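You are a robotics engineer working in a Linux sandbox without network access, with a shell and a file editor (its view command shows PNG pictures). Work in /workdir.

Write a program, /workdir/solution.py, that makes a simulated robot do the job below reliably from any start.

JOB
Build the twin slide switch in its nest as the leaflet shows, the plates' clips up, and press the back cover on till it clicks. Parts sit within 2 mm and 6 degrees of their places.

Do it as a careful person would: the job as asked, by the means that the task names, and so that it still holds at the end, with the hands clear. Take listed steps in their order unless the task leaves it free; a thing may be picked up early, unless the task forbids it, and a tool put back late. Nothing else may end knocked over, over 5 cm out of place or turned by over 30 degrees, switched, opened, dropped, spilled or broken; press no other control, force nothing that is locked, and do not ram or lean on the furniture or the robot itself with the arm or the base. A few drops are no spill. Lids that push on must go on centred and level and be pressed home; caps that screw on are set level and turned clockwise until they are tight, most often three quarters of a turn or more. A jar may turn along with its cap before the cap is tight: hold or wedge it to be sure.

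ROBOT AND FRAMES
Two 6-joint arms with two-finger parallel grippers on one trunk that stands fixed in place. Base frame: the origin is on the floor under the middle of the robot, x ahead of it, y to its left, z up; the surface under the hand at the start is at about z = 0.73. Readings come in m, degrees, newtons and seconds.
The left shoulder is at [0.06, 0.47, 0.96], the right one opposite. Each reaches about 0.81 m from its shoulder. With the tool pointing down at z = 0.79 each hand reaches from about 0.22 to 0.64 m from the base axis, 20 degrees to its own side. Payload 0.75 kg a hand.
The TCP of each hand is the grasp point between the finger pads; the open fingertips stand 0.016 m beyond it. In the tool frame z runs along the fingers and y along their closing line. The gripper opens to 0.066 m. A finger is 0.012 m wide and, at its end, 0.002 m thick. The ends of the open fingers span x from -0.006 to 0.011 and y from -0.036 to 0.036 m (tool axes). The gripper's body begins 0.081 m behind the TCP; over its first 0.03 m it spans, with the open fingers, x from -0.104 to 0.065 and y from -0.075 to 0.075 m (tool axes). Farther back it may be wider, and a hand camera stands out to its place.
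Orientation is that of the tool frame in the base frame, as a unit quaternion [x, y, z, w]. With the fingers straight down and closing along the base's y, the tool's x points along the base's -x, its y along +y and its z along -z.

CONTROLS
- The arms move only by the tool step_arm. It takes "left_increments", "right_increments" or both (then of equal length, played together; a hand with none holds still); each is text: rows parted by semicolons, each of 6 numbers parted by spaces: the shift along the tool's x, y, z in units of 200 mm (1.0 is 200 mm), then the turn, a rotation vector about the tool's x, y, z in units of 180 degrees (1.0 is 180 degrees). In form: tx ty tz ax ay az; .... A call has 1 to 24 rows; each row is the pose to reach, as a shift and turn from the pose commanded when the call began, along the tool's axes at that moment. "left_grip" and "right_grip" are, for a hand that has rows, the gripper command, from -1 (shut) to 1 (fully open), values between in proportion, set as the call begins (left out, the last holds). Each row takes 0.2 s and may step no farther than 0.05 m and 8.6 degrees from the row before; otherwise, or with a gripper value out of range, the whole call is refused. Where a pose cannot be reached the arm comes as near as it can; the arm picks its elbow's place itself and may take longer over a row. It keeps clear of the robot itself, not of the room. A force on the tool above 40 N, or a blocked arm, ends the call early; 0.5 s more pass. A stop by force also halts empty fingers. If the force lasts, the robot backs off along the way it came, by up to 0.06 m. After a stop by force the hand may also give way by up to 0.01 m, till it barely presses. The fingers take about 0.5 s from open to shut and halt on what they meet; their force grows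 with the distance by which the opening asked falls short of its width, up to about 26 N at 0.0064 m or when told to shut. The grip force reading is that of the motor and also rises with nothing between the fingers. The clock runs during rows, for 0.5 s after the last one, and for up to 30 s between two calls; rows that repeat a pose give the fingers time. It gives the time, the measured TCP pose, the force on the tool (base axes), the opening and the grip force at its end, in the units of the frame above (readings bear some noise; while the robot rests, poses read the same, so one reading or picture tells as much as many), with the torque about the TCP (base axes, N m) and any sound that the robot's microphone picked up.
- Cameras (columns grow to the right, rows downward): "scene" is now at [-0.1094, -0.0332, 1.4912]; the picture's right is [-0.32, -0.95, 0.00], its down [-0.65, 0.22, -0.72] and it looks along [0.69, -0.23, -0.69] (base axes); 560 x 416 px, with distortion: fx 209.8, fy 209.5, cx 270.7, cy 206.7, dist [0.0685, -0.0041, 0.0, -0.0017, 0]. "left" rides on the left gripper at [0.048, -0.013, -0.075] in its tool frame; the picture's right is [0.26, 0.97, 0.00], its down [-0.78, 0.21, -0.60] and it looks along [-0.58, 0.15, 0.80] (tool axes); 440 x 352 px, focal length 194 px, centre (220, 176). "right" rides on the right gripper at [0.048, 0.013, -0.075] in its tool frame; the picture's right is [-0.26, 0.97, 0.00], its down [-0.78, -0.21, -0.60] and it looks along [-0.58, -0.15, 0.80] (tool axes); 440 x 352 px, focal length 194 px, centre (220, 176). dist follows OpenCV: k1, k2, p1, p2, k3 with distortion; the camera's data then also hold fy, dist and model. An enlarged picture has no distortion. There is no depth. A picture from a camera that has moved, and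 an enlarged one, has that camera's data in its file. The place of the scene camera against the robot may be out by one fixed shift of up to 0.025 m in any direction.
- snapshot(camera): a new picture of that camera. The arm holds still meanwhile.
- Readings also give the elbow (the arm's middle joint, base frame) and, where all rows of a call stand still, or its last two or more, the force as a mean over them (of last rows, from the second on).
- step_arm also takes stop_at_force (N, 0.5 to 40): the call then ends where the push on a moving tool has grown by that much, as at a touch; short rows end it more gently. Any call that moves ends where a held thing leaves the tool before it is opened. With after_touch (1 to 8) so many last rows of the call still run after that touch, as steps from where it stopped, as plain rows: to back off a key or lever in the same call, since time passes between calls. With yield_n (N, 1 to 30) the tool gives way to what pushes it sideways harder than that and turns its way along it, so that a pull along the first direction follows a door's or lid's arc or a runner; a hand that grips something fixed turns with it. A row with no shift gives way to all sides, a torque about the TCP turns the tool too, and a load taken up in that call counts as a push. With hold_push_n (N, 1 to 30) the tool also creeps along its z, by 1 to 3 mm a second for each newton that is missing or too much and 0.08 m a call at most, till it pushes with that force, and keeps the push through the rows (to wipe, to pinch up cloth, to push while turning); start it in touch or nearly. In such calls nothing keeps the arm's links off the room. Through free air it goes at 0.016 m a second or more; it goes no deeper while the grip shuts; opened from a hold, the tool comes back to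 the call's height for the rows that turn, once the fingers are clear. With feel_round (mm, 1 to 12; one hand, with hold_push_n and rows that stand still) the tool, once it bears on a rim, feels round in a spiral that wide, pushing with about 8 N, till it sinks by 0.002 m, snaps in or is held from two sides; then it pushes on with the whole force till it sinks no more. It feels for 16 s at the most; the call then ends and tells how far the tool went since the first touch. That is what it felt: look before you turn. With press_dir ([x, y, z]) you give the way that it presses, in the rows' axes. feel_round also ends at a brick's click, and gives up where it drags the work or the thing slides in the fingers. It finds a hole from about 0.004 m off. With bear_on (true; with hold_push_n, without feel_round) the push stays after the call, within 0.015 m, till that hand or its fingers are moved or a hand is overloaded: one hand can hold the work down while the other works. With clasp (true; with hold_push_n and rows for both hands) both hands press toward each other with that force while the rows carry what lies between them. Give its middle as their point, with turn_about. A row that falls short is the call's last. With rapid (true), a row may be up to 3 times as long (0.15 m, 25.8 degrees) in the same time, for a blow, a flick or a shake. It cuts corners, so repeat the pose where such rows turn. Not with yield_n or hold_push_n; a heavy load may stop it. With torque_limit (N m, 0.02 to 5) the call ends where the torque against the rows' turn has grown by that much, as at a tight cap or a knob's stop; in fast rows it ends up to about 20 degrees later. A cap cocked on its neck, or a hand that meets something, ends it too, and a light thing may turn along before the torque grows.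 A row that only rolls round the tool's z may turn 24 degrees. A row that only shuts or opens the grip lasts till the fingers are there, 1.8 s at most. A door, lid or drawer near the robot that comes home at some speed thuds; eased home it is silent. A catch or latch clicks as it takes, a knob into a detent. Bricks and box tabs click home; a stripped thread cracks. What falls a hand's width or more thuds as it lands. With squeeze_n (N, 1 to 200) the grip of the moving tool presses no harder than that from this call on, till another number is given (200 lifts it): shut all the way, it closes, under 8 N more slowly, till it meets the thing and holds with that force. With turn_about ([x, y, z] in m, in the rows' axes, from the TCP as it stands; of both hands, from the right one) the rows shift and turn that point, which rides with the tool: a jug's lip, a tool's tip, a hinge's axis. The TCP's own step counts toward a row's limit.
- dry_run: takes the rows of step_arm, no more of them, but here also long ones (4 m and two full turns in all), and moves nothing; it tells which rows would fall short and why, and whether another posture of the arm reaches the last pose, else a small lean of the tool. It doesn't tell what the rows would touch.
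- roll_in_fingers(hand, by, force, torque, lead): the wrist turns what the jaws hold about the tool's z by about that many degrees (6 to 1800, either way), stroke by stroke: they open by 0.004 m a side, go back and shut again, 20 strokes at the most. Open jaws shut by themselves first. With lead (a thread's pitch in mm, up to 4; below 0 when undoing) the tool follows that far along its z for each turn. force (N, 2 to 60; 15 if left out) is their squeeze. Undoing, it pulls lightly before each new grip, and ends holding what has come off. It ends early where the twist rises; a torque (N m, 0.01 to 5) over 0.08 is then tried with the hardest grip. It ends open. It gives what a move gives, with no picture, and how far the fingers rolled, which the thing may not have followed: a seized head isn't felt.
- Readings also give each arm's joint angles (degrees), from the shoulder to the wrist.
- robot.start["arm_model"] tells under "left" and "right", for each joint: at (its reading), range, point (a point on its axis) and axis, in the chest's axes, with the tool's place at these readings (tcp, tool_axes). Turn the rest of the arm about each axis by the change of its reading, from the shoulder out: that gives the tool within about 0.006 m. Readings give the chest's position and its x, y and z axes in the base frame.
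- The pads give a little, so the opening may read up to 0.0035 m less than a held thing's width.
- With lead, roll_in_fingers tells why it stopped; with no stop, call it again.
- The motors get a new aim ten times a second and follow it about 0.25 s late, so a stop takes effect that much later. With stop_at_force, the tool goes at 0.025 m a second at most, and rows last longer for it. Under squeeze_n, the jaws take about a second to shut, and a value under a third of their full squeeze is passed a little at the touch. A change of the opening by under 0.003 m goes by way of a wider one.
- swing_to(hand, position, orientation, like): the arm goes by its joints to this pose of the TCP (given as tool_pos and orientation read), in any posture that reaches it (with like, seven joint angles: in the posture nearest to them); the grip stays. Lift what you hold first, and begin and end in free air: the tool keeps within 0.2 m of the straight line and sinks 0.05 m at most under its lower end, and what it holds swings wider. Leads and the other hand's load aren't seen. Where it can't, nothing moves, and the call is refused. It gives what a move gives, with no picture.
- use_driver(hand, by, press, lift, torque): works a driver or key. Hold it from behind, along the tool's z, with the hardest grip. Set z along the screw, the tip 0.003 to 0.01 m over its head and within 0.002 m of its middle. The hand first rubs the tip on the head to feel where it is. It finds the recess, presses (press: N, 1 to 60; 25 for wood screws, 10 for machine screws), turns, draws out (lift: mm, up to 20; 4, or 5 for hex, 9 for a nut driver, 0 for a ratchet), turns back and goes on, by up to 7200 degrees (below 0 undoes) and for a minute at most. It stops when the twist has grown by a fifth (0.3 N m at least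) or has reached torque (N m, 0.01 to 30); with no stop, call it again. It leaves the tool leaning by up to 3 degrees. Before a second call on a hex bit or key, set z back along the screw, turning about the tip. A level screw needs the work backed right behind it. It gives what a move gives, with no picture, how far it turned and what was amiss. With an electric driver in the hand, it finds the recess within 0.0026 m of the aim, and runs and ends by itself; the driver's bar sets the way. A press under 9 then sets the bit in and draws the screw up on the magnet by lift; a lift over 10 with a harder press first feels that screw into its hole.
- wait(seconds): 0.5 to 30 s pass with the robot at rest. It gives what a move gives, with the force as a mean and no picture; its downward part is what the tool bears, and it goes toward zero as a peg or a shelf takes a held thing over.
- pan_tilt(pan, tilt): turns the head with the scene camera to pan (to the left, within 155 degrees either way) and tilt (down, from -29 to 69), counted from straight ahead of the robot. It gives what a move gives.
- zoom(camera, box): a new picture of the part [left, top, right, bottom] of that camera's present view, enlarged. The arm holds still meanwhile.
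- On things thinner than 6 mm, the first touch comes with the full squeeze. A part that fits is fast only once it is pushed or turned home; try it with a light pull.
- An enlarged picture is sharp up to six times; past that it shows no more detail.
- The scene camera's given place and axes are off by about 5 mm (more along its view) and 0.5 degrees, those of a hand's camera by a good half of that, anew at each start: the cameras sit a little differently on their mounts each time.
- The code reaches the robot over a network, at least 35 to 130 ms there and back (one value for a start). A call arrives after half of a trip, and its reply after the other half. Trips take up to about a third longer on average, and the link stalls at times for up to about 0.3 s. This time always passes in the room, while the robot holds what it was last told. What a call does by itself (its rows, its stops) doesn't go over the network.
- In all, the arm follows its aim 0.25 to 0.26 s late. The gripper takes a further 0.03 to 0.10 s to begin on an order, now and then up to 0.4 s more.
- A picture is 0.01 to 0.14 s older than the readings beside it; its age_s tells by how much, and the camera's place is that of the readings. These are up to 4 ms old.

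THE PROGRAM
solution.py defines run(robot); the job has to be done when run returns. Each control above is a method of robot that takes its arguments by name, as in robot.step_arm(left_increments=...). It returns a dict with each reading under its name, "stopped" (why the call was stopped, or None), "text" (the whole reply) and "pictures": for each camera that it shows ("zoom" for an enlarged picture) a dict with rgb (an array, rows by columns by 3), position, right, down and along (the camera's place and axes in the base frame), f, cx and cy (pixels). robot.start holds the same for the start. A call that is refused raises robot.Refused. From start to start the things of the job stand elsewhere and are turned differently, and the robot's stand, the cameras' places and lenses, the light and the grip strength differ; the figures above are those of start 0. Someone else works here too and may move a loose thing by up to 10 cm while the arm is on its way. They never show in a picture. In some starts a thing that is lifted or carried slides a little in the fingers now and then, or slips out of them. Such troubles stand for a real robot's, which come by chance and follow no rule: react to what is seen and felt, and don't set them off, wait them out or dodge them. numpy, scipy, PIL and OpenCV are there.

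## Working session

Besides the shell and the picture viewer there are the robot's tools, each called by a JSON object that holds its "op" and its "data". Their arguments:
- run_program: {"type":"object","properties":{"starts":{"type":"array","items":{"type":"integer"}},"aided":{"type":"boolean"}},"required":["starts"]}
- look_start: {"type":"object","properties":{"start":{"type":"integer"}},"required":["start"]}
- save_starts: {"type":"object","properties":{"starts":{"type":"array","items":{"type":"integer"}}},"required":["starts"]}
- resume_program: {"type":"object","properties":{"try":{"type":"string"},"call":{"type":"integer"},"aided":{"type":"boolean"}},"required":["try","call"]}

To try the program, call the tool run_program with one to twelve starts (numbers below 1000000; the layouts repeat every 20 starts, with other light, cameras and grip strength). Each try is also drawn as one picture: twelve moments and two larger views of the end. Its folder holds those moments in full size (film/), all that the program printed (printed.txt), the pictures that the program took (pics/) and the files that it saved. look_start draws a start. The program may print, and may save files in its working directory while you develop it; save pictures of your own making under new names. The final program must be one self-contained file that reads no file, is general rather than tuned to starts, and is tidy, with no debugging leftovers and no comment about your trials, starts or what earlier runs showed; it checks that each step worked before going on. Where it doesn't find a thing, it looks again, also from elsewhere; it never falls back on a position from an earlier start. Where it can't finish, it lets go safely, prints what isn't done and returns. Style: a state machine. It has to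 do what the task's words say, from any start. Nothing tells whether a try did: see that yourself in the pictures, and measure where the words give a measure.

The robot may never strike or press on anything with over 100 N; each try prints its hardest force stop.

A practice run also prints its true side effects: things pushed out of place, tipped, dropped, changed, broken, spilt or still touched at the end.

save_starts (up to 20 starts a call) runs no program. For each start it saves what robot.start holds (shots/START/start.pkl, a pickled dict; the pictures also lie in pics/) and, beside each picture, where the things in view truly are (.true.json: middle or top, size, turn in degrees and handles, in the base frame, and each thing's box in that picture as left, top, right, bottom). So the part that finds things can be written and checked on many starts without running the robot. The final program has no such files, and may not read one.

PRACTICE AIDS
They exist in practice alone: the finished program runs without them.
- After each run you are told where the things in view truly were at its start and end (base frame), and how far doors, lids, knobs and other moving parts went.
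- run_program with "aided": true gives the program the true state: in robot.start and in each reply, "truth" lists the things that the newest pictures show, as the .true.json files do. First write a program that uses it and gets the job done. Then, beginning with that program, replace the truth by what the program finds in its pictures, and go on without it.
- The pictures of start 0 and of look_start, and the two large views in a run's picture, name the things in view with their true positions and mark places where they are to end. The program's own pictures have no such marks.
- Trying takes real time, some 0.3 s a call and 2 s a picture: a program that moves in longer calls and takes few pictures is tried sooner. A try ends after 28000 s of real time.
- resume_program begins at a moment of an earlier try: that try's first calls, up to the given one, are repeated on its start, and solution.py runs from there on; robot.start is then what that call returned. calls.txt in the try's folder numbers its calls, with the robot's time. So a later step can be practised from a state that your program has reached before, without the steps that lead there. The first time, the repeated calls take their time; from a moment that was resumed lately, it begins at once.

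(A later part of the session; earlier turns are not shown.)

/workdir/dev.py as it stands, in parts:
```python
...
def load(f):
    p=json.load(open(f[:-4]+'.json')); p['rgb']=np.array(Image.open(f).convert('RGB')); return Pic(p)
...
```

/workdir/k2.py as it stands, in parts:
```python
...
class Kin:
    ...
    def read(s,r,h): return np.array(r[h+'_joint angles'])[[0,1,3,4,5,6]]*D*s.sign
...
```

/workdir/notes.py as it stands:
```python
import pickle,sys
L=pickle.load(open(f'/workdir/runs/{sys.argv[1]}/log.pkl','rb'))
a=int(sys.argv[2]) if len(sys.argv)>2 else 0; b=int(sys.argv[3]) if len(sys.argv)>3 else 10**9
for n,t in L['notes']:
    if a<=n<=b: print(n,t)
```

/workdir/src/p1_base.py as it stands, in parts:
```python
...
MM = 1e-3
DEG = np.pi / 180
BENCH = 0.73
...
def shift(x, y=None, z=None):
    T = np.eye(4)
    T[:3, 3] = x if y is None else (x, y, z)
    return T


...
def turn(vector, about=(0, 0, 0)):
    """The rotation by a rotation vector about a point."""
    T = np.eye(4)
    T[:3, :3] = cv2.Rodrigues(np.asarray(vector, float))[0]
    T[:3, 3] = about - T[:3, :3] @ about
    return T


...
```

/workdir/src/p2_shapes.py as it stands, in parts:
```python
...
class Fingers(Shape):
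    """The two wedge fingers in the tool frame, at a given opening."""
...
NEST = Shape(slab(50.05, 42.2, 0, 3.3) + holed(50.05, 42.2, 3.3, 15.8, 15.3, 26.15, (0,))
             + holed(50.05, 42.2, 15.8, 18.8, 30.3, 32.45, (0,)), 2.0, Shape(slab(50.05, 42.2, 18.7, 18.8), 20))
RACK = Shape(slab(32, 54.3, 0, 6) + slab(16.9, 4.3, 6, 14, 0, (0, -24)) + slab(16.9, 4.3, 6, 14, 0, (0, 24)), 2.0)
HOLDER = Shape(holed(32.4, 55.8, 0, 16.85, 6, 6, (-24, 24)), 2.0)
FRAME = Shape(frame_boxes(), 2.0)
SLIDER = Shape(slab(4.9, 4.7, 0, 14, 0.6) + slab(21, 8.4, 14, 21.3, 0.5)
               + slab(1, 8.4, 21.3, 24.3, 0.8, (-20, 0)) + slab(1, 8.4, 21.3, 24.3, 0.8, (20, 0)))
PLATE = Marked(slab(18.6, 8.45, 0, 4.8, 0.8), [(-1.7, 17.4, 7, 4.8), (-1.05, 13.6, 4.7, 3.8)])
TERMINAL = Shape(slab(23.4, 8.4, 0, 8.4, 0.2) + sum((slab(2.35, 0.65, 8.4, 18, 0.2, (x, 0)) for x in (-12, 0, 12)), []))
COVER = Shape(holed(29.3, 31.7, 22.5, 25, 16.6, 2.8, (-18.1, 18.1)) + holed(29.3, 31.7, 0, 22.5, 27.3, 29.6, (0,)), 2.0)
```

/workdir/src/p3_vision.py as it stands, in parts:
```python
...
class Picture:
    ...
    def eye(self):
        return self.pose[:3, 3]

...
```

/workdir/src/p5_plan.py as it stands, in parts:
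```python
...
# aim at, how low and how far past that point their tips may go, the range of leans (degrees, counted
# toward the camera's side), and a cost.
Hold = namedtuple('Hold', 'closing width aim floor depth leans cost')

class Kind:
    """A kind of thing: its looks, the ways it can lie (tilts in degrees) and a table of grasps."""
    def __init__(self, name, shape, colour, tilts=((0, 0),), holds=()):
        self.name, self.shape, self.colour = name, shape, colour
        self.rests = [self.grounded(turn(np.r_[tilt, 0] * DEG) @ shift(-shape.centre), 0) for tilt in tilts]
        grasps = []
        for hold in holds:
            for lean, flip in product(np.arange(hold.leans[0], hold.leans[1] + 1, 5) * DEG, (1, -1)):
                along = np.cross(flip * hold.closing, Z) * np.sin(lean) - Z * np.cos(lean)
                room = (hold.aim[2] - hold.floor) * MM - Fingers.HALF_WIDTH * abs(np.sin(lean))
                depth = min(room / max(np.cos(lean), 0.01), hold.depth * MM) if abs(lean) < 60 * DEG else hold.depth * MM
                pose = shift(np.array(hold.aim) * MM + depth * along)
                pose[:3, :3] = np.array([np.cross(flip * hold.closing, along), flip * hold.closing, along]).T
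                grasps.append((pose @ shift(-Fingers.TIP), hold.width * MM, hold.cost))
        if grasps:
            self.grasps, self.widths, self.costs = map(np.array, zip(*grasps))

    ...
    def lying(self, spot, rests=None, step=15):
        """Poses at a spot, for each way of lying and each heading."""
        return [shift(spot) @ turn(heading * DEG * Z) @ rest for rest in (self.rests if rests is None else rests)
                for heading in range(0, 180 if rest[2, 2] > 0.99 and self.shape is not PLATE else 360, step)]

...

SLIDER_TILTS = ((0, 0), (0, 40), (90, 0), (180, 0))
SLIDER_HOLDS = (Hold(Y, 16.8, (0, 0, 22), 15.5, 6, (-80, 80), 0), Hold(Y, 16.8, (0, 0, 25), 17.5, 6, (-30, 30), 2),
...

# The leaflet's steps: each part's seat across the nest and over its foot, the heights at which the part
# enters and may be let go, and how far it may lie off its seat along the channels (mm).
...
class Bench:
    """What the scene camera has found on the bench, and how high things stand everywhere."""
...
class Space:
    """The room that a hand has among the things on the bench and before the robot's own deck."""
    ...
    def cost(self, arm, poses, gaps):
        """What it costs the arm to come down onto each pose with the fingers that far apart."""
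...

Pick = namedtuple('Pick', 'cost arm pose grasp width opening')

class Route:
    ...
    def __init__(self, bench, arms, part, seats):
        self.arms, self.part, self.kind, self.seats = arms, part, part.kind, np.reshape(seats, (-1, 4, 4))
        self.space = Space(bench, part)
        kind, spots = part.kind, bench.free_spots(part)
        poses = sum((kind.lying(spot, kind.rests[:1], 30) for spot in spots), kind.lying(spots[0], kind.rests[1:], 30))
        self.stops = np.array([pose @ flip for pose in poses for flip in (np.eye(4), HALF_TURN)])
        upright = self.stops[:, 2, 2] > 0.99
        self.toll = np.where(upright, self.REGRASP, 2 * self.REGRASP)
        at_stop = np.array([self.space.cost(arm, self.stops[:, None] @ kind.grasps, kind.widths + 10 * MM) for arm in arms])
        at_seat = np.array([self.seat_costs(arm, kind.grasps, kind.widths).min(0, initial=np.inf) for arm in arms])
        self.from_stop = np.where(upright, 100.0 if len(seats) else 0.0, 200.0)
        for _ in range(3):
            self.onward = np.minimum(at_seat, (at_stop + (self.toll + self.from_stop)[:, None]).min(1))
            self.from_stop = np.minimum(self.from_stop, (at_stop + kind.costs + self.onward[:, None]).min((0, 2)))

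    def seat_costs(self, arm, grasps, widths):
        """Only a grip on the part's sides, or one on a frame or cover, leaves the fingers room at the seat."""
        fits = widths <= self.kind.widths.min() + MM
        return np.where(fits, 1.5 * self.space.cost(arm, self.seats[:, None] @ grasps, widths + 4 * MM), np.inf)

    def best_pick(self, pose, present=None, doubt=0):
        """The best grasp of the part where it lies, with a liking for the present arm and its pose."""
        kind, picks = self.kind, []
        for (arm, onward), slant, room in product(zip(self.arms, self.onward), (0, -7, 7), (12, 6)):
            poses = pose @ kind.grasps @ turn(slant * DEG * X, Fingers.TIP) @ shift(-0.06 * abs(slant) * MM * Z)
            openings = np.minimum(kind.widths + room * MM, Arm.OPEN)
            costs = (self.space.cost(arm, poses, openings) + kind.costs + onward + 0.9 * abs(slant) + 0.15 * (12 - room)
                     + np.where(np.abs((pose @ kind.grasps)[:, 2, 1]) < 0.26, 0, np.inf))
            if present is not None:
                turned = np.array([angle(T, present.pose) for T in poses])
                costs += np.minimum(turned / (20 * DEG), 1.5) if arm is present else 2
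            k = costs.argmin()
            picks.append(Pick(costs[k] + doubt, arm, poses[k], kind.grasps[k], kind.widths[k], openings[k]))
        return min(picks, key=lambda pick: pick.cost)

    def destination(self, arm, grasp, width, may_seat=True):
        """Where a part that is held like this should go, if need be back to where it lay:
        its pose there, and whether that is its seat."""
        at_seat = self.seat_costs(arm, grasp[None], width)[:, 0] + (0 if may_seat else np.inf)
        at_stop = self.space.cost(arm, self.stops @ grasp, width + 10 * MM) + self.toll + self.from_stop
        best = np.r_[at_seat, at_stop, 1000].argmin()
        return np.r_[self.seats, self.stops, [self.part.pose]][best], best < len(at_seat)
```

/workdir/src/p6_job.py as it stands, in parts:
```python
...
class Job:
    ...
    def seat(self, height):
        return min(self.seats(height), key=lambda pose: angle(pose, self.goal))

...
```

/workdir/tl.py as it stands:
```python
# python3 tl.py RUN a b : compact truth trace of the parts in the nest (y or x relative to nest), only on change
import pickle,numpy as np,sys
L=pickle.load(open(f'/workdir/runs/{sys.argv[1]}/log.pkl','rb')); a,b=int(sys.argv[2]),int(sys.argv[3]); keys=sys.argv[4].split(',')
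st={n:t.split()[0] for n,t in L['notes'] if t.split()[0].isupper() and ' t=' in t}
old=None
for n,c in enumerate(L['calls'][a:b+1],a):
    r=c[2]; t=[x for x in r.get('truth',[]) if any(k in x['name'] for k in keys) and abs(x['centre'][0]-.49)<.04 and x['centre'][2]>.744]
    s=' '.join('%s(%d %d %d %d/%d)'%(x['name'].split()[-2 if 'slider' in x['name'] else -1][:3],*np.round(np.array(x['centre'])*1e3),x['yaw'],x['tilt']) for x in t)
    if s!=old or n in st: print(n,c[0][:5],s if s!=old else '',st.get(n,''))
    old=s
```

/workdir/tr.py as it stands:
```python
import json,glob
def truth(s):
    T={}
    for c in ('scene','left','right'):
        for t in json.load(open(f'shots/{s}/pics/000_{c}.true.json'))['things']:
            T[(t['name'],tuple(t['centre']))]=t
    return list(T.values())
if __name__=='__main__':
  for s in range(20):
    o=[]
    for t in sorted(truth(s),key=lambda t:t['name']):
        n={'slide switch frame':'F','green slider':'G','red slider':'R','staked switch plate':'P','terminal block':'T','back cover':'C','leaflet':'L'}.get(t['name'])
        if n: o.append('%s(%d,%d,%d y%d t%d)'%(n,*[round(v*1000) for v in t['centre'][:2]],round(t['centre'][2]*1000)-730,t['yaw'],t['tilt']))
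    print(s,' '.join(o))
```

View /tmp/m.png

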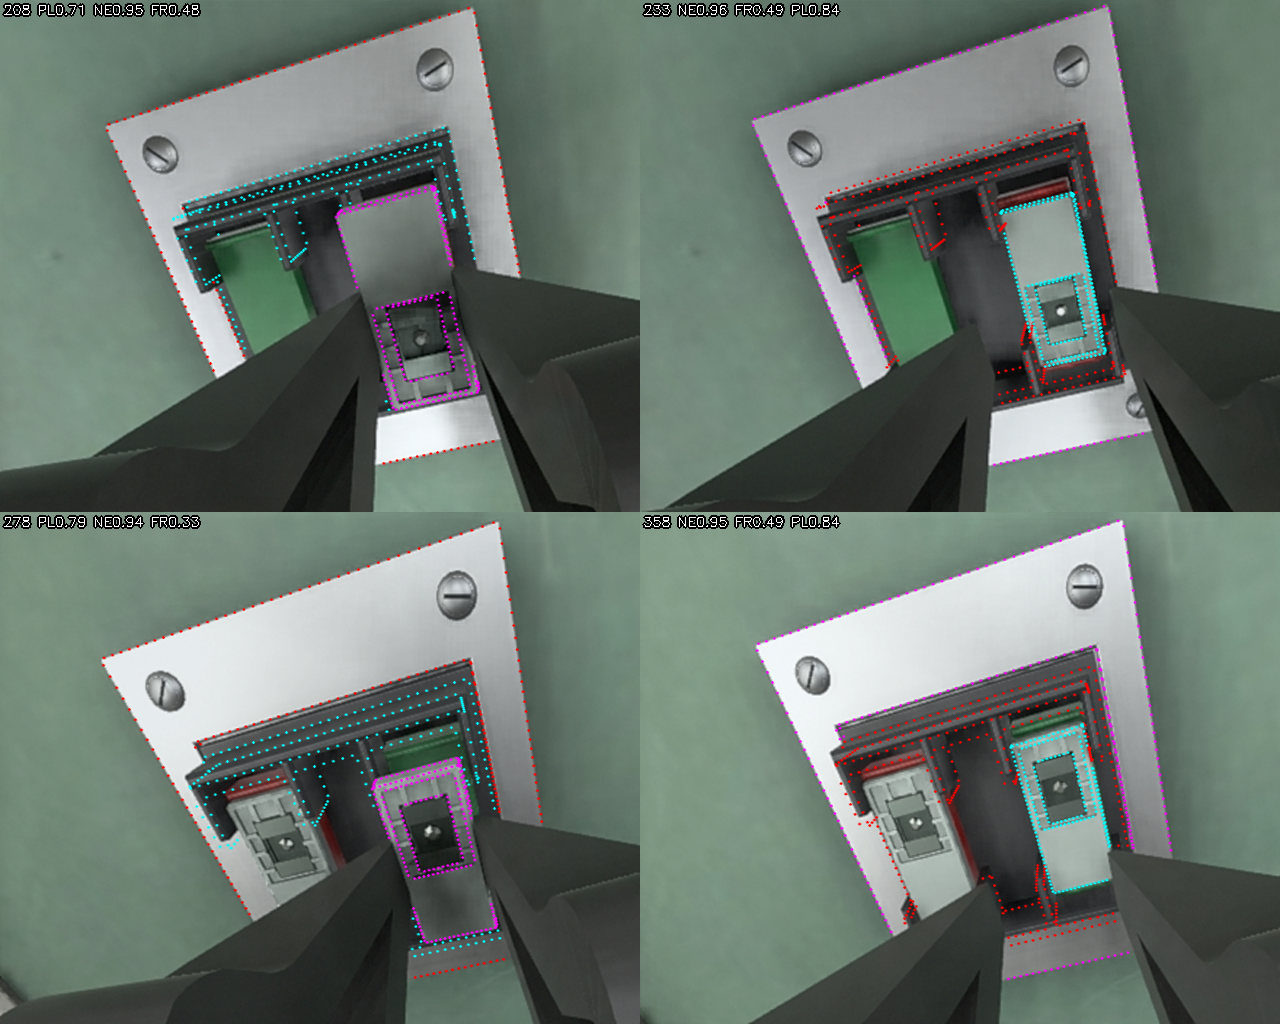

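```bash
cd /workdir && python3 tl.py 028_start17 386 447 cover,frame | cut -c1-100 | awk 'NF>2' | awk '{printf "%s | ", $0} NR%2==0{print ""}'; python3 notes.py 028_start17 380 447 | grep "in hand\|FELT\|near\|lower_to\|fixture" | cut -c1-130
```

```text
386 wait fra(491 20 756 90/0)  | 387 zoom  CARRY | 
388 step_ fra(491 20 756 90/0) cov(489 18 816 -90/8) ALIGN | 391 step_ fra(491 20 756 90/0) cov(486 25 799 -90/0)  | 
392 swing fra(491 20 756 90/0) cov(487 25 803 -89/1)  | 393 swing fra(491 20 756 90/0) cov(490 21 787 -90/1)  | 
394 wait fra(491 20 756 90/0) cov(489 23 782 -90/0)  | 396 zoom  INSERT | 
397 swing fra(491 20 756 90/0) cov(490 24 799 -90/1)  | 398 swing fra(491 20 756 90/0) cov(491 22 783 -90/1)  | 
399 swing fra(491 20 757 90/1) cov(490 22 779 -90/0)  | 400 swing fra(491 20 757 90/0) cov(491 22 779 -90/0)  | 
401 step_ fra(490 21 756 90/0) cov(488 25 780 -90/1)  | 402 step_ fra(490 20 756 90/0) cov(488 24 780 -90/0)  | 
403 swing fra(490 20 756 90/0) cov(489 23 779 -90/0)  | 404 swing fra(490 20 757 90/1) cov(490 22 779 -90/1)  | 
405 swing fra(491 20 757 90/0) cov(490 22 779 -90/1)  | 406 step_ fra(491 20 756 90/0) cov(489 24 796 -90/0) ALIGN | 
409 step_ fra(491 20 756 90/0) cov(488 25 805 -90/0)  | 410 swing fra(491 20 756 90/0) cov(488 25 803 -89/1)  | 
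411 swing fra(491 20 756 90/0) cov(488 24 783 -90/0)  | 413 wait fra(491 20 756 90/0) cov(489 24 783 -90/0)  | 
414 zoom  INSERT | 415 swing fra(490 20 756 90/0) cov(489 23 799 -89/1)  | 
416 swing fra(490 20 756 90/0) cov(490 22 781 -90/1)  | 417 swing fra(490 20 757 90/0) cov(490 22 779 -90/1)  | 
418 swing fra(491 20 757 90/0) cov(490 22 779 -90/1)  | 419 step_ fra(489 21 759 90/3) cov(488 22 775 -90/1)  | 
420 step_ fra(489 22 761 90/7) cov(489 23 779 -90/1)  | 421 swing fra(489 21 756 90/0) cov(489 21 773 -90/1)  | 
422 swing fra(489 21 757 90/0) cov(489 21 773 -90/1)  | 423 swing fra(490 20 756 90/0) cov(492 19 784 -90/1)  | 
424 step_ fra(490 20 756 90/0) cov(490 21 800 -90/1) ALIGN | 427 step_ fra(490 20 756 90/0) cov(486 27 794 -90/1)  | 
428 swing fra(490 20 756 90/0) cov(487 25 803 -90/1)  | 429 swing fra(490 20 756 90/0) cov(488 23 783 -90/1)  | 
430 wait fra(490 20 756 90/0) cov(489 23 782 -90/1)  | 431 wait fra(490 20 756 90/0) cov(489 23 783 -90/1)  | 
432 zoom  INSERT | 433 swing fra(490 20 756 90/0) cov(487 23 800 -90/1)  | 
434 swing fra(490 20 756 90/0) cov(488 22 780 -90/0)  | 435 swing fra(490 21 757 90/0) cov(488 21 779 -90/1)  | 
436 swing fra(489 21 756 90/0) cov(489 21 778 -90/1)  | 437 step_ fra(489 22 761 90/7) cov(488 23 777 -90/1)  | 
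438 step_ fra(489 21 756 90/0) cov(489 21 771 -90/1)  | 439 swing fra(489 21 757 90/0) cov(489 21 771 -90/1)  | 
440 swing fra(489 21 756 90/0) cov(489 21 768 -90/1)  | 441 swing fra(489 21 756 90/0) cov(489 21 766 -90/1)  | 
442 swing fra(489 20 756 90/0) cov(489 21 764 -90/1) RELEASE | 443 swing fra(490 20 756 90/0) cov(490 20 765 -90/1)  | 
444 step_ fra(490 20 756 90/0) cov(490 21 764 -90/0)  | 445 step_  INSPECT | 
447 zoom  PRESS | 380     near 0.92 far 0.93 apart 0.02 [-0.02  0.01  0.03 -0.01  0.24 -0.06]
382   lower_to miss [ 0.51  0.06  0.85 -0.07 -0.18  0.03] q [-56.  43.  85. -18.  39.  40.] travel [-0.25  2.9  -1.2   0.79 -0.79 
387     near 0.82 far 0.82 apart 0.04 [-0.   -0.01 -0.05  0.08  0.08 -0.03]
387   in hand q 0.82 moved [ 0.02  0.01 -0.32  0.28 -0.21 -0.03] gap 57.8
390     near 0.32 far 0.91 apart 2.24 [ 0.25  0.01  0.25 -0.48 -7.55 -0.25]
390   in hand q 0.91 moved [-0.15  0.01  0.22 -0.48 -7.58 -0.23] gap 57.1
390   fixture nest q 0.49 seen 0.25 far 0.44 [ 2.99  0.17 -0.  ] spread [1.1  1.19 1.07 0.38 0.4  0.46]
394   lower_to miss [-2.36  2.74 -0.76 -0.44 -0.16  0.17] q [-46.  69.  23.   1.  82. -51.] travel [ 0.25  2.58 -1.2  -0.78 -0.79 
396     near 0.88 far 0.89 apart 0.03 [ 0.01  0.   -0.01 -0.02  0.11  0.02]
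396   in hand q 0.88 moved [ 0.02  0.    0.02 -0.01  0.17  0.02] gap 57.1
396   fixture nest q 0.41 seen 0.28 far 0.41 [-0.04  0.12  0.39] spread [1.06 1.07 1.06 0.36 0.39 0.45]
398   lower_to miss [-2.32  2.45  4.81 -0.5  -0.62 -0.14] q [-46.  68.  25.   1.  81. -51.] travel [ 0.25  2.68 -1.4  -0.78 -0.7  
400   FELT [ 1.96  1.73 14.87 -0.28  0.81 -0.28]
402   FELT round [ 3.98  4.43 15.04  0.14  0.17 -0.24]
405   FELT [ 1.58  2.33 14.51 -0.13  1.   -0.4 ]
408     near 0.86 far 0.88 apart 0.06 [ 0.04 -0.01 -0.12  0.12  0.18 -0.02]
408   in hand q 0.86 moved [-0.04  0.01 -0.08  0.01  0.21 -0.07] gap 57.1
408   fixture nest q 0.50 seen 0.35 far 0.47 [0.35 0.12 0.27] spread [1.02 1.03 1.09 0.37 0.39 0.44]
412   lower_to miss [-3.79  3.53  0.29 -0.01  0.04  0.01] q [-46.  69.  24.   1.  82. -51.] travel [ 0.25  2.58 -1.2  -0.78 -0.79 
414     near 0.88 far 0.89 apart 0.03 [ 0.03 -0.01 -0.08  0.09  0.11 -0.01]
414   in hand q 0.88 moved [ 0.01  0.   -0.04  0.01  0.1  -0.03] gap 57.1
414   fixture nest q 0.50 seen 0.34 far 0.40 [0.93 0.11 0.21] spread [1.02 1.02 1.08 0.37 0.39 0.44]
416   lower_to miss [-1.31  1.79  3.21 -0.62 -0.5   0.05] q [-46.  68.  25.   1.  80. -51.] travel [ 0.25  2.68 -1.4  -0.78 -0.7  
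418   FELT [ 1.42  1.16 15.17 -0.36  0.65 -0.01]
420   FELT round [ 2.56  2.67 14.88 -0.19 -0.08  0.02]
423   FELT [-1.6  -0.83 20.3  -1.    1.    0.04]
426     near 0.88 far 0.88 apart 0.01 [ 0.   -0.   -0.02  0.06 -0.02 -0.01]
426   in hand q 0.88 moved [-0.01  0.   -0.02  0.01 -0.05 -0.01] gap 57.1
426   fixture nest q 0.54 seen 0.34 far 0.56 [0.15 0.05 0.1 ] spread [1.03 1.03 1.09 0.38 0.39 0.44]
430   lower_to miss [-2.27  2.45  0.02 -0.06 -0.29 -0.15] q [-46.  69.  24.   2.  81. -51.] travel [ 0.25  2.58 -1.2  -0.78 -0.79 
432     near 0.89 far 0.90 apart 0.02 [ 0.02 -0.02 -0.06  0.13  0.05  0.04]
432   in hand q 0.89 moved [ 0.   -0.   -0.02  0.02  0.02  0.01] gap 57.1
432   fixture nest q 0.52 seen 0.34 far 0.53 [ 0.2  -0.05 -0.24] spread [1.01 1.02 1.08 0.38 0.39 0.44]
434   lower_to miss [-1.75  1.88  1.67 -0.2  -0.14 -0.13] q [-47.  69.  25.   1.  81. -51.] travel [ 0.25  2.68 -1.4  -0.78 -0.7  
436   FELT [ 0.5   1.07 14.19 -0.19  0.64 -0.09]
438   FELT round [ 1.04  1.49  7.45 -0.46  0.54  0.07]
442   FELT [ 0.37  1.19 -0.35 -0.22  0.88  0.08]
447   fixture nest q 0.43 seen 0.56 far 0.43 [-0.    0.    0.02] spread [1.04 1.03 1.09 0.38 0.39 0.44]
447     near 0.91 far 0.95 apart 0.08 [-0.1  -0.07  0.17 -0.47  0.28 -0.07]
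```

```bash
cd /workdir && W=560 C=3 python3 big.py 028_start17 387 390 396 408 414 432
```

```text
(no output)
```

View /tmp/m.png

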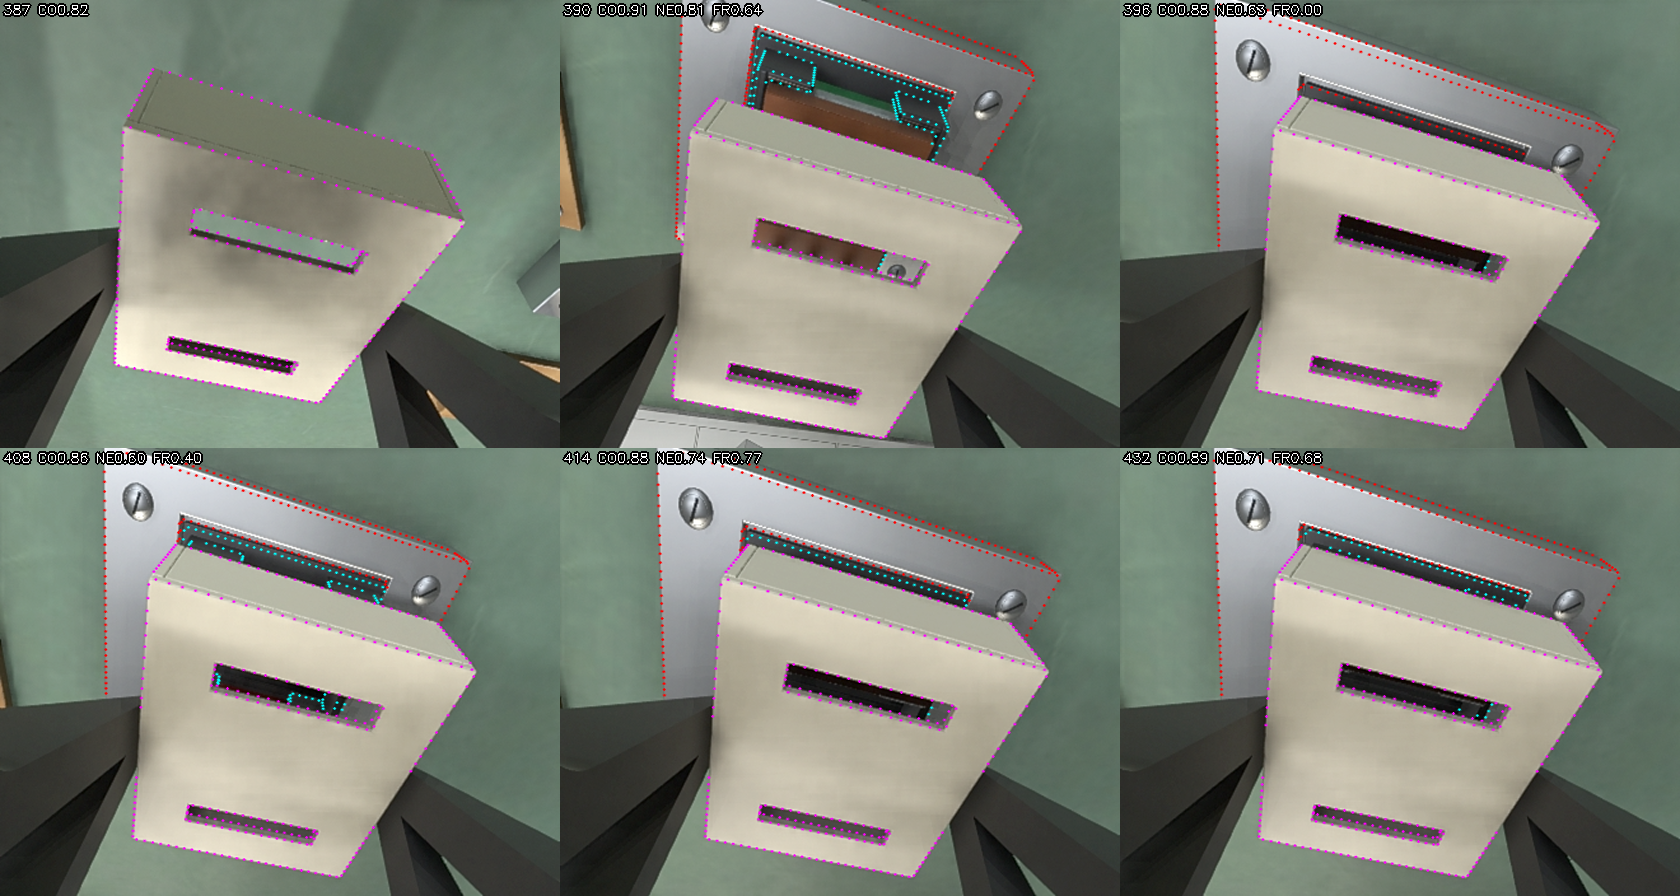

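```bash
cd /workdir && for r in "028_start7 412 426" "028_start19 420 436" "028_start11 349 360" "028_start18 415 426"; do python3 tl.py $r cover,frame | cut -c1-100 | awk 'NF>3' | sed 's/ step_//; s/ swing//; s/ wait//' | awk '{printf "%s | ", $0} NR%3==0{print ""}'; echo; python3 notes.py $r | grep "FELT\|lower_to\|fixture\|frame q" | cut -c1-110; done
```

```text
412 fra(491 119 756 90/0) cov(491 120 800 -90/0)  | 413 fra(491 119 756 90/0) cov(492 118 804 -90/2)  | 414 fra(491 119 756 90/0) cov(492 119 783 -90/0)  | 
415 fra(491 119 756 90/0) cov(492 118 783 -90/0)  | 418 fra(491 119 756 90/0) cov(492 118 799 -90/2)  | 419 fra(491 119 757 90/0) cov(492 119 780 -90/1)  | 
420 fra(491 119 756 90/0) cov(493 118 780 -90/0)  | 422 fra(491 121 757 90/0) cov(491 121 774 -90/1)  | 423 fra(489 120 756 90/0) cov(490 121 773 -90/1)  | 
424 fra(489 121 756 90/0) cov(489 121 771 -90/1)  | 425 fra(490 120 756 90/0) cov(490 120 767 -90/2)  | 426 fra(490 120 756 90/0) cov(491 120 767 -90/1)  | 

415   lower_to miss [ 0.24 -0.74 -0.22  0.11  0.08 -0.11] q [-41.  49.  63.   4.  63. -43.] travel [-0.25  3.2
417   fixture nest q 0.48 seen 0.38 far 0.48 [-0.01  0.01  0.12] spread [1.   1.02 1.01 0.35 0.36 0.44]
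417   frame q 0.19 [ 0.83  0.68 15.8  -0.05 -0.01  0.24]
419   lower_to miss [-0.18  0.43  1.4  -0.27 -0.12 -0.12] q [-40.  49.  64.   4.  61. -43.] travel [-0.25  3.2
421   FELT [-1.23 -1.01 15.5  -0.18 -0.05 -0.23]
423   FELT round [ 1.26  2.31  8.92  0.52 -0.34 -0.31]
420 fra(490 -80 756 90/0) cov(490 -81 800 90/1)  | 421 fra(490 -80 756 90/0) cov(490 -79 804 90/2)  | 422 fra(490 -80 756 90/0) cov(490 -80 783 89/1)  | 
426 fra(490 -80 756 90/0) cov(492 -79 800 90/3)  | 427 fra(490 -80 756 90/0) cov(492 -81 780 90/1)  | 428 fra(490 -80 756 90/0) cov(492 -80 780 90/1)  | 
429 fra(490 -80 756 90/0) cov(493 -79 779 90/0)  | 430 fra(490 -80 756 89/0) cov(491 -80 773 89/5)  | 431 fra(489 -81 757 90/1) cov(490 -81 773 90/5)  | 
432 fra(489 -81 756 90/0) cov(490 -81 771 90/5)  | 433 fra(490 -80 756 90/0) cov(491 -80 770 90/5)  | 434 fra(490 -80 756 90/0) cov(491 -80 769 90/5)  | 
435 fra(490 -80 756 90/0) cov(491 -80 768 90/5)  | 436 fra(490 -80 787 90/1) cov(491 -80 799 90/5) ALIGN | 
423   lower_to miss [-0.43 -0.12 -0.08 -0.25  0.14 -0.33] q [43. 55. 52. -2. 69. 40.] travel [ 0.25  3.3  -2.4
425   fixture nest q 0.45 seen 0.28 far 0.45 [ 0.   -0.02  0.11] spread [1.   1.02 1.03 0.35 0.36 0.44]
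425   frame q 0.23 [-0.32  0.31 15.75 -0.04  0.05 -0.35]
427   lower_to miss [-0.01 -0.6   1.63  0.03 -0.17  0.06] q [43. 55. 53. -2. 68. 40.] travel [ 0.25  3.3  -2.4
429   FELT [ 0.48 -1.73 14.47 -0.19  0.25  0.08]
431   FELT round [-1.23  1.34  7.61  0.23  0.44  0.27]
435   FELT [0.08 0.38 2.78 0.29 0.88 0.25]
349 fra(491 219 756 -90/0) cov(490 221 801 90/0)  | 350 fra(491 219 756 -90/0) cov(491 220 805 90/3)  | 351 fra(491 219 756 -90/0) cov(490 221 782 90/0)  | 
352 fra(491 219 756 -90/0) cov(491 220 782 90/0)  | 355 fra(491 219 756 -90/0) cov(492 219 801 90/3)  | 356 fra(491 219 756 -90/0) cov(491 220 778 90/1)  | 
357 fra(491 220 756 -90/0) cov(491 220 776 90/0)  | 358 fra(491 220 756 -90/0) cov(491 220 772 90/0)  | 359 fra(491 220 756 -90/0) cov(490 220 769 90/0)  | 
360 fra(490 220 756 -90/0) cov(491 220 766 90/1)  | 
352   lower_to miss [-0.53 -0.12 -0.38  0.15  0.05  0.13] q [-32.  39.  84.   5.  54. -32.] travel [-0.25  3.4
354   fixture nest q 0.52 seen 0.34 far 0.53 [ 0.02 -0.    0.13] spread [0.99 1.01 0.98 0.35 0.36 0.44]
354   frame q 0.29 [ 0.59  0.47 15.84  0.03 -0.   -0.09]
356   lower_to miss [-0.38 -0.04  0.23  0.04 -0.01  0.08] q [-32.  39.  84.   5.  54. -32.] travel [-0.25  3.4
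415 fra(490 70 756 90/0) cov(490 69 800 90/0)  | 416 fra(490 70 756 90/0) cov(491 68 805 90/2)  | 417 fra(490 70 756 90/0) cov(490 69 783 90/0)  | 
418 fra(490 70 756 90/0) cov(490 68 783 90/0)  | 421 fra(490 70 756 90/0) cov(491 68 801 89/2)  | 422 fra(490 70 756 90/0) cov(490 70 778 90/0)  | 
423 fra(490 70 756 90/0) cov(490 70 775 90/0)  | 424 fra(490 70 756 90/0) cov(490 70 773 90/0)  | 425 fra(490 70 756 90/0) cov(491 69 769 90/1)  | 
426 fra(491 70 756 90/0) cov(491 69 767 90/1)  | 
418   lower_to miss [-0.36 -0.55  0.29 -0.01  0.06 -0.04] q [-45.  54.  54.   8.  65. -46.] travel [-0.25  3.2
420   fixture nest q 0.45 seen 0.29 far 0.37 [ 1.59 -0.03  0.07] spread [1.01 1.03 1.06 0.37 0.37 0.45]
420   frame q 0.56 [ 1.    0.33 16.05 -0.01  0.02  0.04]
422   lower_to miss [-0.22  0.46  0.38 -0.07 -0.04  0.2 ] q [-45.  54.  55.   8.  64. -46.] travel [-0.25  3.3
```

```bash
cd /workdir && cat > a_.py <<'E'
import pickle,numpy as np,glob
inv=np.linalg.inv; E={}
for run in sorted(glob.glob('runs/02[78]_*')):
    L=pickle.load(open(run+'/log.pkl','rb')); o=run[5:8]+'_'+run[14:]+' '
    for n,t in L['notes']:
        if t.strip().startswith('SEATED') and ('plate' in t or 'slider' in t):
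            f=[r for r in L['fits'] if r['tag']==n]
            nest=[r for r in f if r['shape']=='NEST'][-1]['pose']; p=f[-1]['pose']; cam=f[-1]['cam']
            rel=inv(nest)@p; c=rel[:3,3]*1e3+rel[:3,2]*(2.4 if 'plate' in t else 12); eye=(inv(nest)@cam)[:3,3]
            key='plate' if 'plate' in t else 'slider'
            tr=[x for x in L['calls'][n][2].get('truth',[]) if key in x['name'] and abs(x['centre'][0]*1e3-490-c[1])<5 and x['centre'][2]>.747]
            if tr:
                y=tr[0]['centre'][1]*1e3; y=-(y-(round((y+80)/50)*50-80)); s=np.sign(eye[0])
                o+=' %s%.1f/%.0f%s'%(key[0],c[0],y,'+' if s>0 else '-'); E.setdefault(key,[]).append((c[0]-y,s))
    print(o)
for k,v in E.items():
    v=np.array(v); print(k,len(v),v[:,0].mean(),v[:,0].std(),(v[:,0]*v[:,1]).mean(),(v[:,0]*v[:,1]).std())
E
python3 a_.py
```

```text
027_0  s1.6/1+ s1.9/2+ p0.8/1+ p-0.1/-0+
027_1  s0.1/-0+ s-0.5/-0+ p0.3/-0+ p1.1/2+
027_14  s-0.5/-0+ s-0.6/-1+ p0.6/1+ p-0.1/-0-
027_15  s-0.1/-0+ s-1.0/-1+ p-0.7/-1+ p-0.4/-1-
027_2  s0.3/-0+ s0.8/1- p-0.6/-1+
027_3  s0.6/2- s1.6/2- p-0.6/-1- p0.6/1+
027_4  s-2.0/-2+ s0.0/-0- p0.3/-0- p0.1/-0+
027_6  s0.7/1+ s-0.1/-0+ p0.2/-0- p-0.8/-1-
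028_11  s-0.9/-1+ s0.1/-0+ p0.2/-0+ p0.3/-0-
028_12  s-0.0/-0- s-1.6/1- p0.8/1- p-0.7/-1-
028_16  s-0.3/-0- s-0.1/-0- p1.3/1- p0.1/-0+ p-1.1/-1+
028_17  s1.2/1+ s1.7/1- p0.8/1+ p0.2/-0+
028_18  s1.9/2+ s-0.2/-0+ p1.1/1+ p0.5/-0-
028_19  s-2.1/-3+ s-0.0/-0- p0.3/-0- p1.1/2+
028_5 
028_7  s0.9/1+ s0.4/1+ p0.4/1+ p0.1/1+
slider 30 -0.13992834394577 0.6147033969520866 0.1417548386595975 0.6142847657075925
plate 30 -0.002312641340273077 0.4108456244034038 -0.19991953686035815 0.35893126665551356
```

```bash
cd /workdir && cp -r src src_v3 && python3 - <<'E'
import re
p='/workdir/src/p5_plan.py'; s=open(p).read()
def rep(a,b,n=1):
    global s
    assert s.count(a)==n,(a,s.count(a)); s=s.replace(a,b)
rep("""# toward the camera's side), and a cost.
Hold = namedtuple('Hold', 'closing width aim floor depth leans cost')""","""# toward the camera's side), a cost, and whether the part can be seated when it is held like this.
Hold = namedtuple('Hold', 'closing width aim floor depth leans cost final', defaults=(0, False))""")
rep("hold.width * MM, hold.cost))","hold.width * MM, hold.cost, hold.final))")
rep("self.grasps, self.widths, self.costs = map","self.grasps, self.widths, self.costs, self.finals = map")
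a=s.index("SLIDER_TILTS ="); b=s.index("# The leaflet's steps")
s=s[:a]+'''FRAME_HOLDS = (Hold(X, 54, (0, 0, 14), 7, 7, (-45, 45), final=True),
               *(Hold(Y, 58.6, (x, 0, 14), 7, 7, (-45, 45), 3) for x in (-19.5, 19.5)))
SLIDER_HOLDS = (Hold(Y, 16.8, (0, 0, 22), 15.5, 6, (-80, 80), final=True),
                Hold(Y, 16.8, (0, 0, 25), 17.5, 6, (-30, 30), 2, final=True),
                Hold(X, 42, (0, 0, 19), 13, 3, (-140, 140), 1))
PLATE_HOLDS = (Hold(Y, 16.9, (0, 0, 4.5), 0.3, 4.2, (-35, 35), final=True),
               Hold(X, 37.2, (0, 0, 2.4), 0.3, 2.1, (-55, 55), 1))
TERMINAL_HOLDS = (Hold(Y, 16.8, (0, 0, 5), 1, 4, (-45, 45), final=True),
                  Hold(X, 46.8, (0, 0, 4.2), 1, 3, (-100, 100), 1))
COVER_HOLDS = (Hold(X, 58.6, (0, 0, 17), 11, 6, (5, 45), final=True),
               Hold(X, 58.6, (0, 0, 17), 11, 6, (-45, 0)), Hold(Y, 63.4, (0, 0, 17), 11, 6, (-45, 45), 12))
SLIDER_TILTS = ((0, 0), (0, 40), (90, 0), (180, 0))
THE_NEST = Kind('nest', NEST, 'pale')
THE_RACK = Kind('rack', RACK, 'brown')
THE_HOLDER = Kind('holder', HOLDER, 'brown')
THE_FRAME = Kind('frame', FRAME, 'dark', holds=FRAME_HOLDS)
RED_SLIDER = Kind('red slider', SLIDER, 'red', SLIDER_TILTS, SLIDER_HOLDS)
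GREEN_SLIDER = Kind('green slider', SLIDER, 'green', SLIDER_TILTS, SLIDER_HOLDS)
A_PLATE = Kind('switch plate', PLATE, 'pale', ((0, 0), (40, 0), (-40, 0)), PLATE_HOLDS)
A_TERMINAL = Kind('terminal block', TERMINAL, 'brown', ((0, 0), (90, 0)), TERMINAL_HOLDS)
THE_COVER = Kind('back cover', COVER, 'pale', holds=COVER_HOLDS)

'''+s[b:]
rep("'cost arm pose grasp width opening')","'cost arm pose grasp width opening final')")
rep("self.seat_costs(arm, kind.grasps, kind.widths).min(0, initial=np.inf) for arm in arms])","self.seat_costs(arm, kind.grasps, kind.widths, kind.finals).min(0, initial=np.inf)\n                            for arm in arms])")
rep('''    def seat_costs(self, arm, grasps, widths):
        """Only a grip on the part's sides, or one on a frame or cover, leaves the fingers room at the seat."""
        fits = widths <= self.kind.widths.min() + MM
        return np.where(fits, 1.5''','''    def seat_costs(self, arm, grasps, widths, allowed):
        return np.where(allowed, 1.5''')
rep("kind.widths[k], openings[k]))","kind.widths[k], openings[k], kind.finals[k]))")
rep("def destination(self, arm, grasp, width, may_seat=True):","def destination(self, arm, grasp, width, may_seat):")
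rep("self.seat_costs(arm, grasp[None], width)[:, 0] + (0 if may_seat else np.inf)","self.seat_costs(arm, grasp[None], width, may_seat)[:, 0]")
open(p,'w').write(s)
E
cat > cover_map.py <<'E'
from d2 import *
import d2,io,zlib
def thaw(blob):
    class U(pickle.Unpickler):
        def persistent_load(s,k): return (lambda *a: None) if k=='Pick' else eval(k,vars(d2),{'robot':None})
    return U(io.BytesIO(zlib.decompress(blob))).load()
L=pickle.load(open('runs/028_start5/log.pkl','rb')); J=thaw([s for s in L['states'] if s[1]=='orient'][0][2])
B=Bench(None); sp=Space(B)
for kind in (THE_FRAME,THE_COVER,RED_SLIDER,A_TERMINAL):
    print(kind.name,'(worst cost over headings / number of headings with none); y=0,.1,...,.55')
    for x in (0.24,0.26,0.28,0.30,0.34,0.5,0.58,0.62,0.66):
        o='%.2f'%x
        for y in (0,0.1,0.2,0.3,0.35,0.4,0.45,0.5,0.55):
            cs=[]
            for pose in kind.lying(np.array([x,y,BENCH]),kind.rests[:1],15):
                c=np.inf
                for arm in J.arms:
                    for slant in (0,-7,7):
                        P=pose@kind.grasps@turn(slant*DEG*X,Fingers.TIP)@shift(-0.06*abs(slant)*MM*Z)
                        c=min(c,(sp.cost(arm,P,np.minimum(kind.widths+6*MM,.066))+kind.costs+.9*abs(slant)).min())
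                cs.append(c)
            cs=np.array(cs); o+=' %4.0f/%-2s'%(cs[np.isfinite(cs)].max(initial=0),np.isinf(cs).sum() or '')
        print(o)
E
export OMP_NUM_THREADS=1 OPENBLAS_NUM_THREADS=1; python3 cover_map.py; python3 tr.py | cut -c1-250 | head -3
```

```text
frame (worst cost over headings / number of headings with none); y=0,.1,...,.55
0.24    3/      3/      3/      3/      3/      4/      4/      4/      4/  
0.26    3/      3/      3/      3/      3/      3/      3/      3/      3/  
0.28    3/      3/      3/      3/      3/      3/      3/      3/      3/  
0.30    0/      0/      0/      0/      0/      1/      1/      1/      1/  
0.34    0/      0/      0/      0/      0/      0/      0/      0/      0/  
0.50    1/      0/      0/      0/      0/      0/      0/      0/      0/  
0.58   12/1     4/      1/      0/      0/      0/      0/      0/      0/  
0.62   17/4     5/      3/      1/      0/      0/      0/      0/      0/  
0.66    0/12   17/1     4/      3/      3/      3/      3/      3/      3/  
back cover (worst cost over headings / number of headings with none); y=0,.1,...,.55
0.24   13/     13/     13/     13/     13/     13/     13/     13/     13/  
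0.26   12/     12/     12/     12/     12/     12/     12/     12/     12/  
0.28    6/      6/      6/      6/      6/      7/      7/      7/      6/  
0.30    0/      0/      0/      0/      0/      1/      1/      1/      1/  
0.34    0/      0/      0/      0/      0/      0/      0/      0/      0/  
0.50    1/      0/      0/      0/      0/      0/      0/      0/      0/  
0.58    8/2    13/      1/      0/      0/      0/      0/      0/      0/  
0.62    0/12   14/      9/      1/      0/      0/      0/      0/      0/  
0.66    0/12   21/2    14/     13/      7/      7/      7/      7/      7/  
red slider (worst cost over headings / number of headings with none); y=0,.1,...,.55
0.24    2/      2/      2/      2/      2/      2/      2/      2/      2/  
0.26    1/      1/      1/      1/      1/      1/      1/      1/      1/  
0.28    1/      1/      1/      1/      1/      1/      1/      1/      1/  
0.30    0/      0/      0/      0/      0/      1/      1/      1/      1/  
0.34    0/      0/      0/      0/      0/      0/      0/      0/      0/  
0.50    1/      0/      0/      0/      0/      0/      0/      0/      0/  
0.58   11/      2/      1/      0/      0/      0/      0/      0/      0/  
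0.62   17/6     3/      2/      1/      0/      0/      0/      0/      0/  
0.66    0/12    9/2     3/      2/      2/      1/      1/      1/      1/  
terminal block (worst cost over headings / number of headings with none); y=0,.1,...,.55
0.24    2/      2/      2/      2/      2/      2/      2/      2/      2/  
0.26    1/      1/      1/      1/      1/      1/      1/      1/      1/  
0.28    1/      1/      1/      1/      1/      1/      1/      1/      1/  
0.30    0/      0/      0/      0/      0/      1/      1/      1/      1/  
0.34    0/      0/      0/      0/      0/      0/      0/      0/      0/  
0.50    1/      0/      0/      0/      0/      0/      0/      0/      0/  
0.58    8/2     2/      1/      0/      0/      0/      0/      0/      0/  
0.62    0/12    3/      2/      1/      0/      0/      0/      0/      0/  
0.66    0/12   14/2     2/      2/      2/      1/      1/      1/      1/  
0 C(300,-75,12 y-18 t0) G(574,241,8 y-120 t90) L(730,-33,133 y-95 t0) R(540,102,12 y35 t0) F(368,173,10 y2 t0) P(484,-96,12 y-77 t34) P(519,-105,16 y-90 t0) T(473,142,9 y-177 t0) T(592,-293,9 y67 t0)
1 C(527,-148,12 y-122 t0) G(552,124,12 y116 t0) L(711,147,133 y-96 t0) R(563,62,12 y144 t40) F(346,130,10 y150 t0) P(471,-5,16 y-90 t0) P(509,-10,13 y-91 t40) T(407,-139,9 y132 t0) T(401,51,9 y-10 t0)
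2 C(546,-371,12 y16 t0) G(596,107,12 y-168 t0) R(436,152,12 y-10 t0) F(310,-69,10 y56 t0) P(483,-118,12 y-101 t35) P(518,-118,16 y-92 t0) T(414,83,9 y94 t0) T(594,-100,9 y-172 t0)
```

```bash
cd /workdir && cat > a_.py <<'E'
import pickle,numpy as np,glob,re
R={}
for run in sorted(glob.glob('runs/028_*')):
    L=pickle.load(open(run+'/log.pkl','rb')); N=L['notes']
    for i,(n,t) in enumerate(N):
        if t.strip().startswith('SEATED'):
            u=N[i-1][1].split(); v=[float(x) for x in N[i-1][1].split('[')[1].split(']')[0].split()]
            k=[w for w in('frame','slider','plate','terminal','cover') if w in t][0]
            R.setdefault(k,[]).append('%s/%s/%s(%.0f)'%(u[1][2:],u[3][2:],u[5][1:],np.hypot(v[3],v[4])))
for k,v in R.items(): print(k,' '.join(v))
E
python3 a_.py
```

```text
frame 63/66/.12(1) 60/60/.32(2) 60/60/.56(1) 63/68/.41(4) 63/70/.22(2) 61/57/.36(1) 60/67/.26(2)
slider 72/89/.34(3) 78/87/.35(3) 76/79/.39(1) 68/83/.91(5) 77/91/.24(1) 80/80/.09(2) 81/86/.22(3) 64/78/.88(6) 70/89/.69(3) 83/92/.30(3) 63/80/.46(3) 60/84/.33(3) 82/91/.47(4) 85/91/.41(3)
plate 83/88/.07(2) 83/84/.02(0) 80/82/.07(1) 81/82/.06(1) 65/84/.33(1) 85/87/.08(1) 84/89/.08(2) 80/83/.07(3) 80/83/.08(2) 82/90/.11(1) 84/83/.08(1) 78/78/.05(2) 83/88/.06(1) 82/87/.10(1) 80/85/.11(0)
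terminal 66/78/.42(1) 70/79/.23(3) 74/86/.24(1) 70/81/.18(1) 55/73/.27(2) 73/78/.38(3) 55/78/.43(1) 80/88/.12(1) 78/89/.20(2) 67/81/.30(3) 71/81/.16(1) 72/78/.14(1) 66/73/.17(1) 73/79/.19(1)
cover 87/90/.06(0) 52/89/.49(0) 91/95/.08(1) 82/84/.04(0) 78/87/.13(1) 90/91/.03(0)
```

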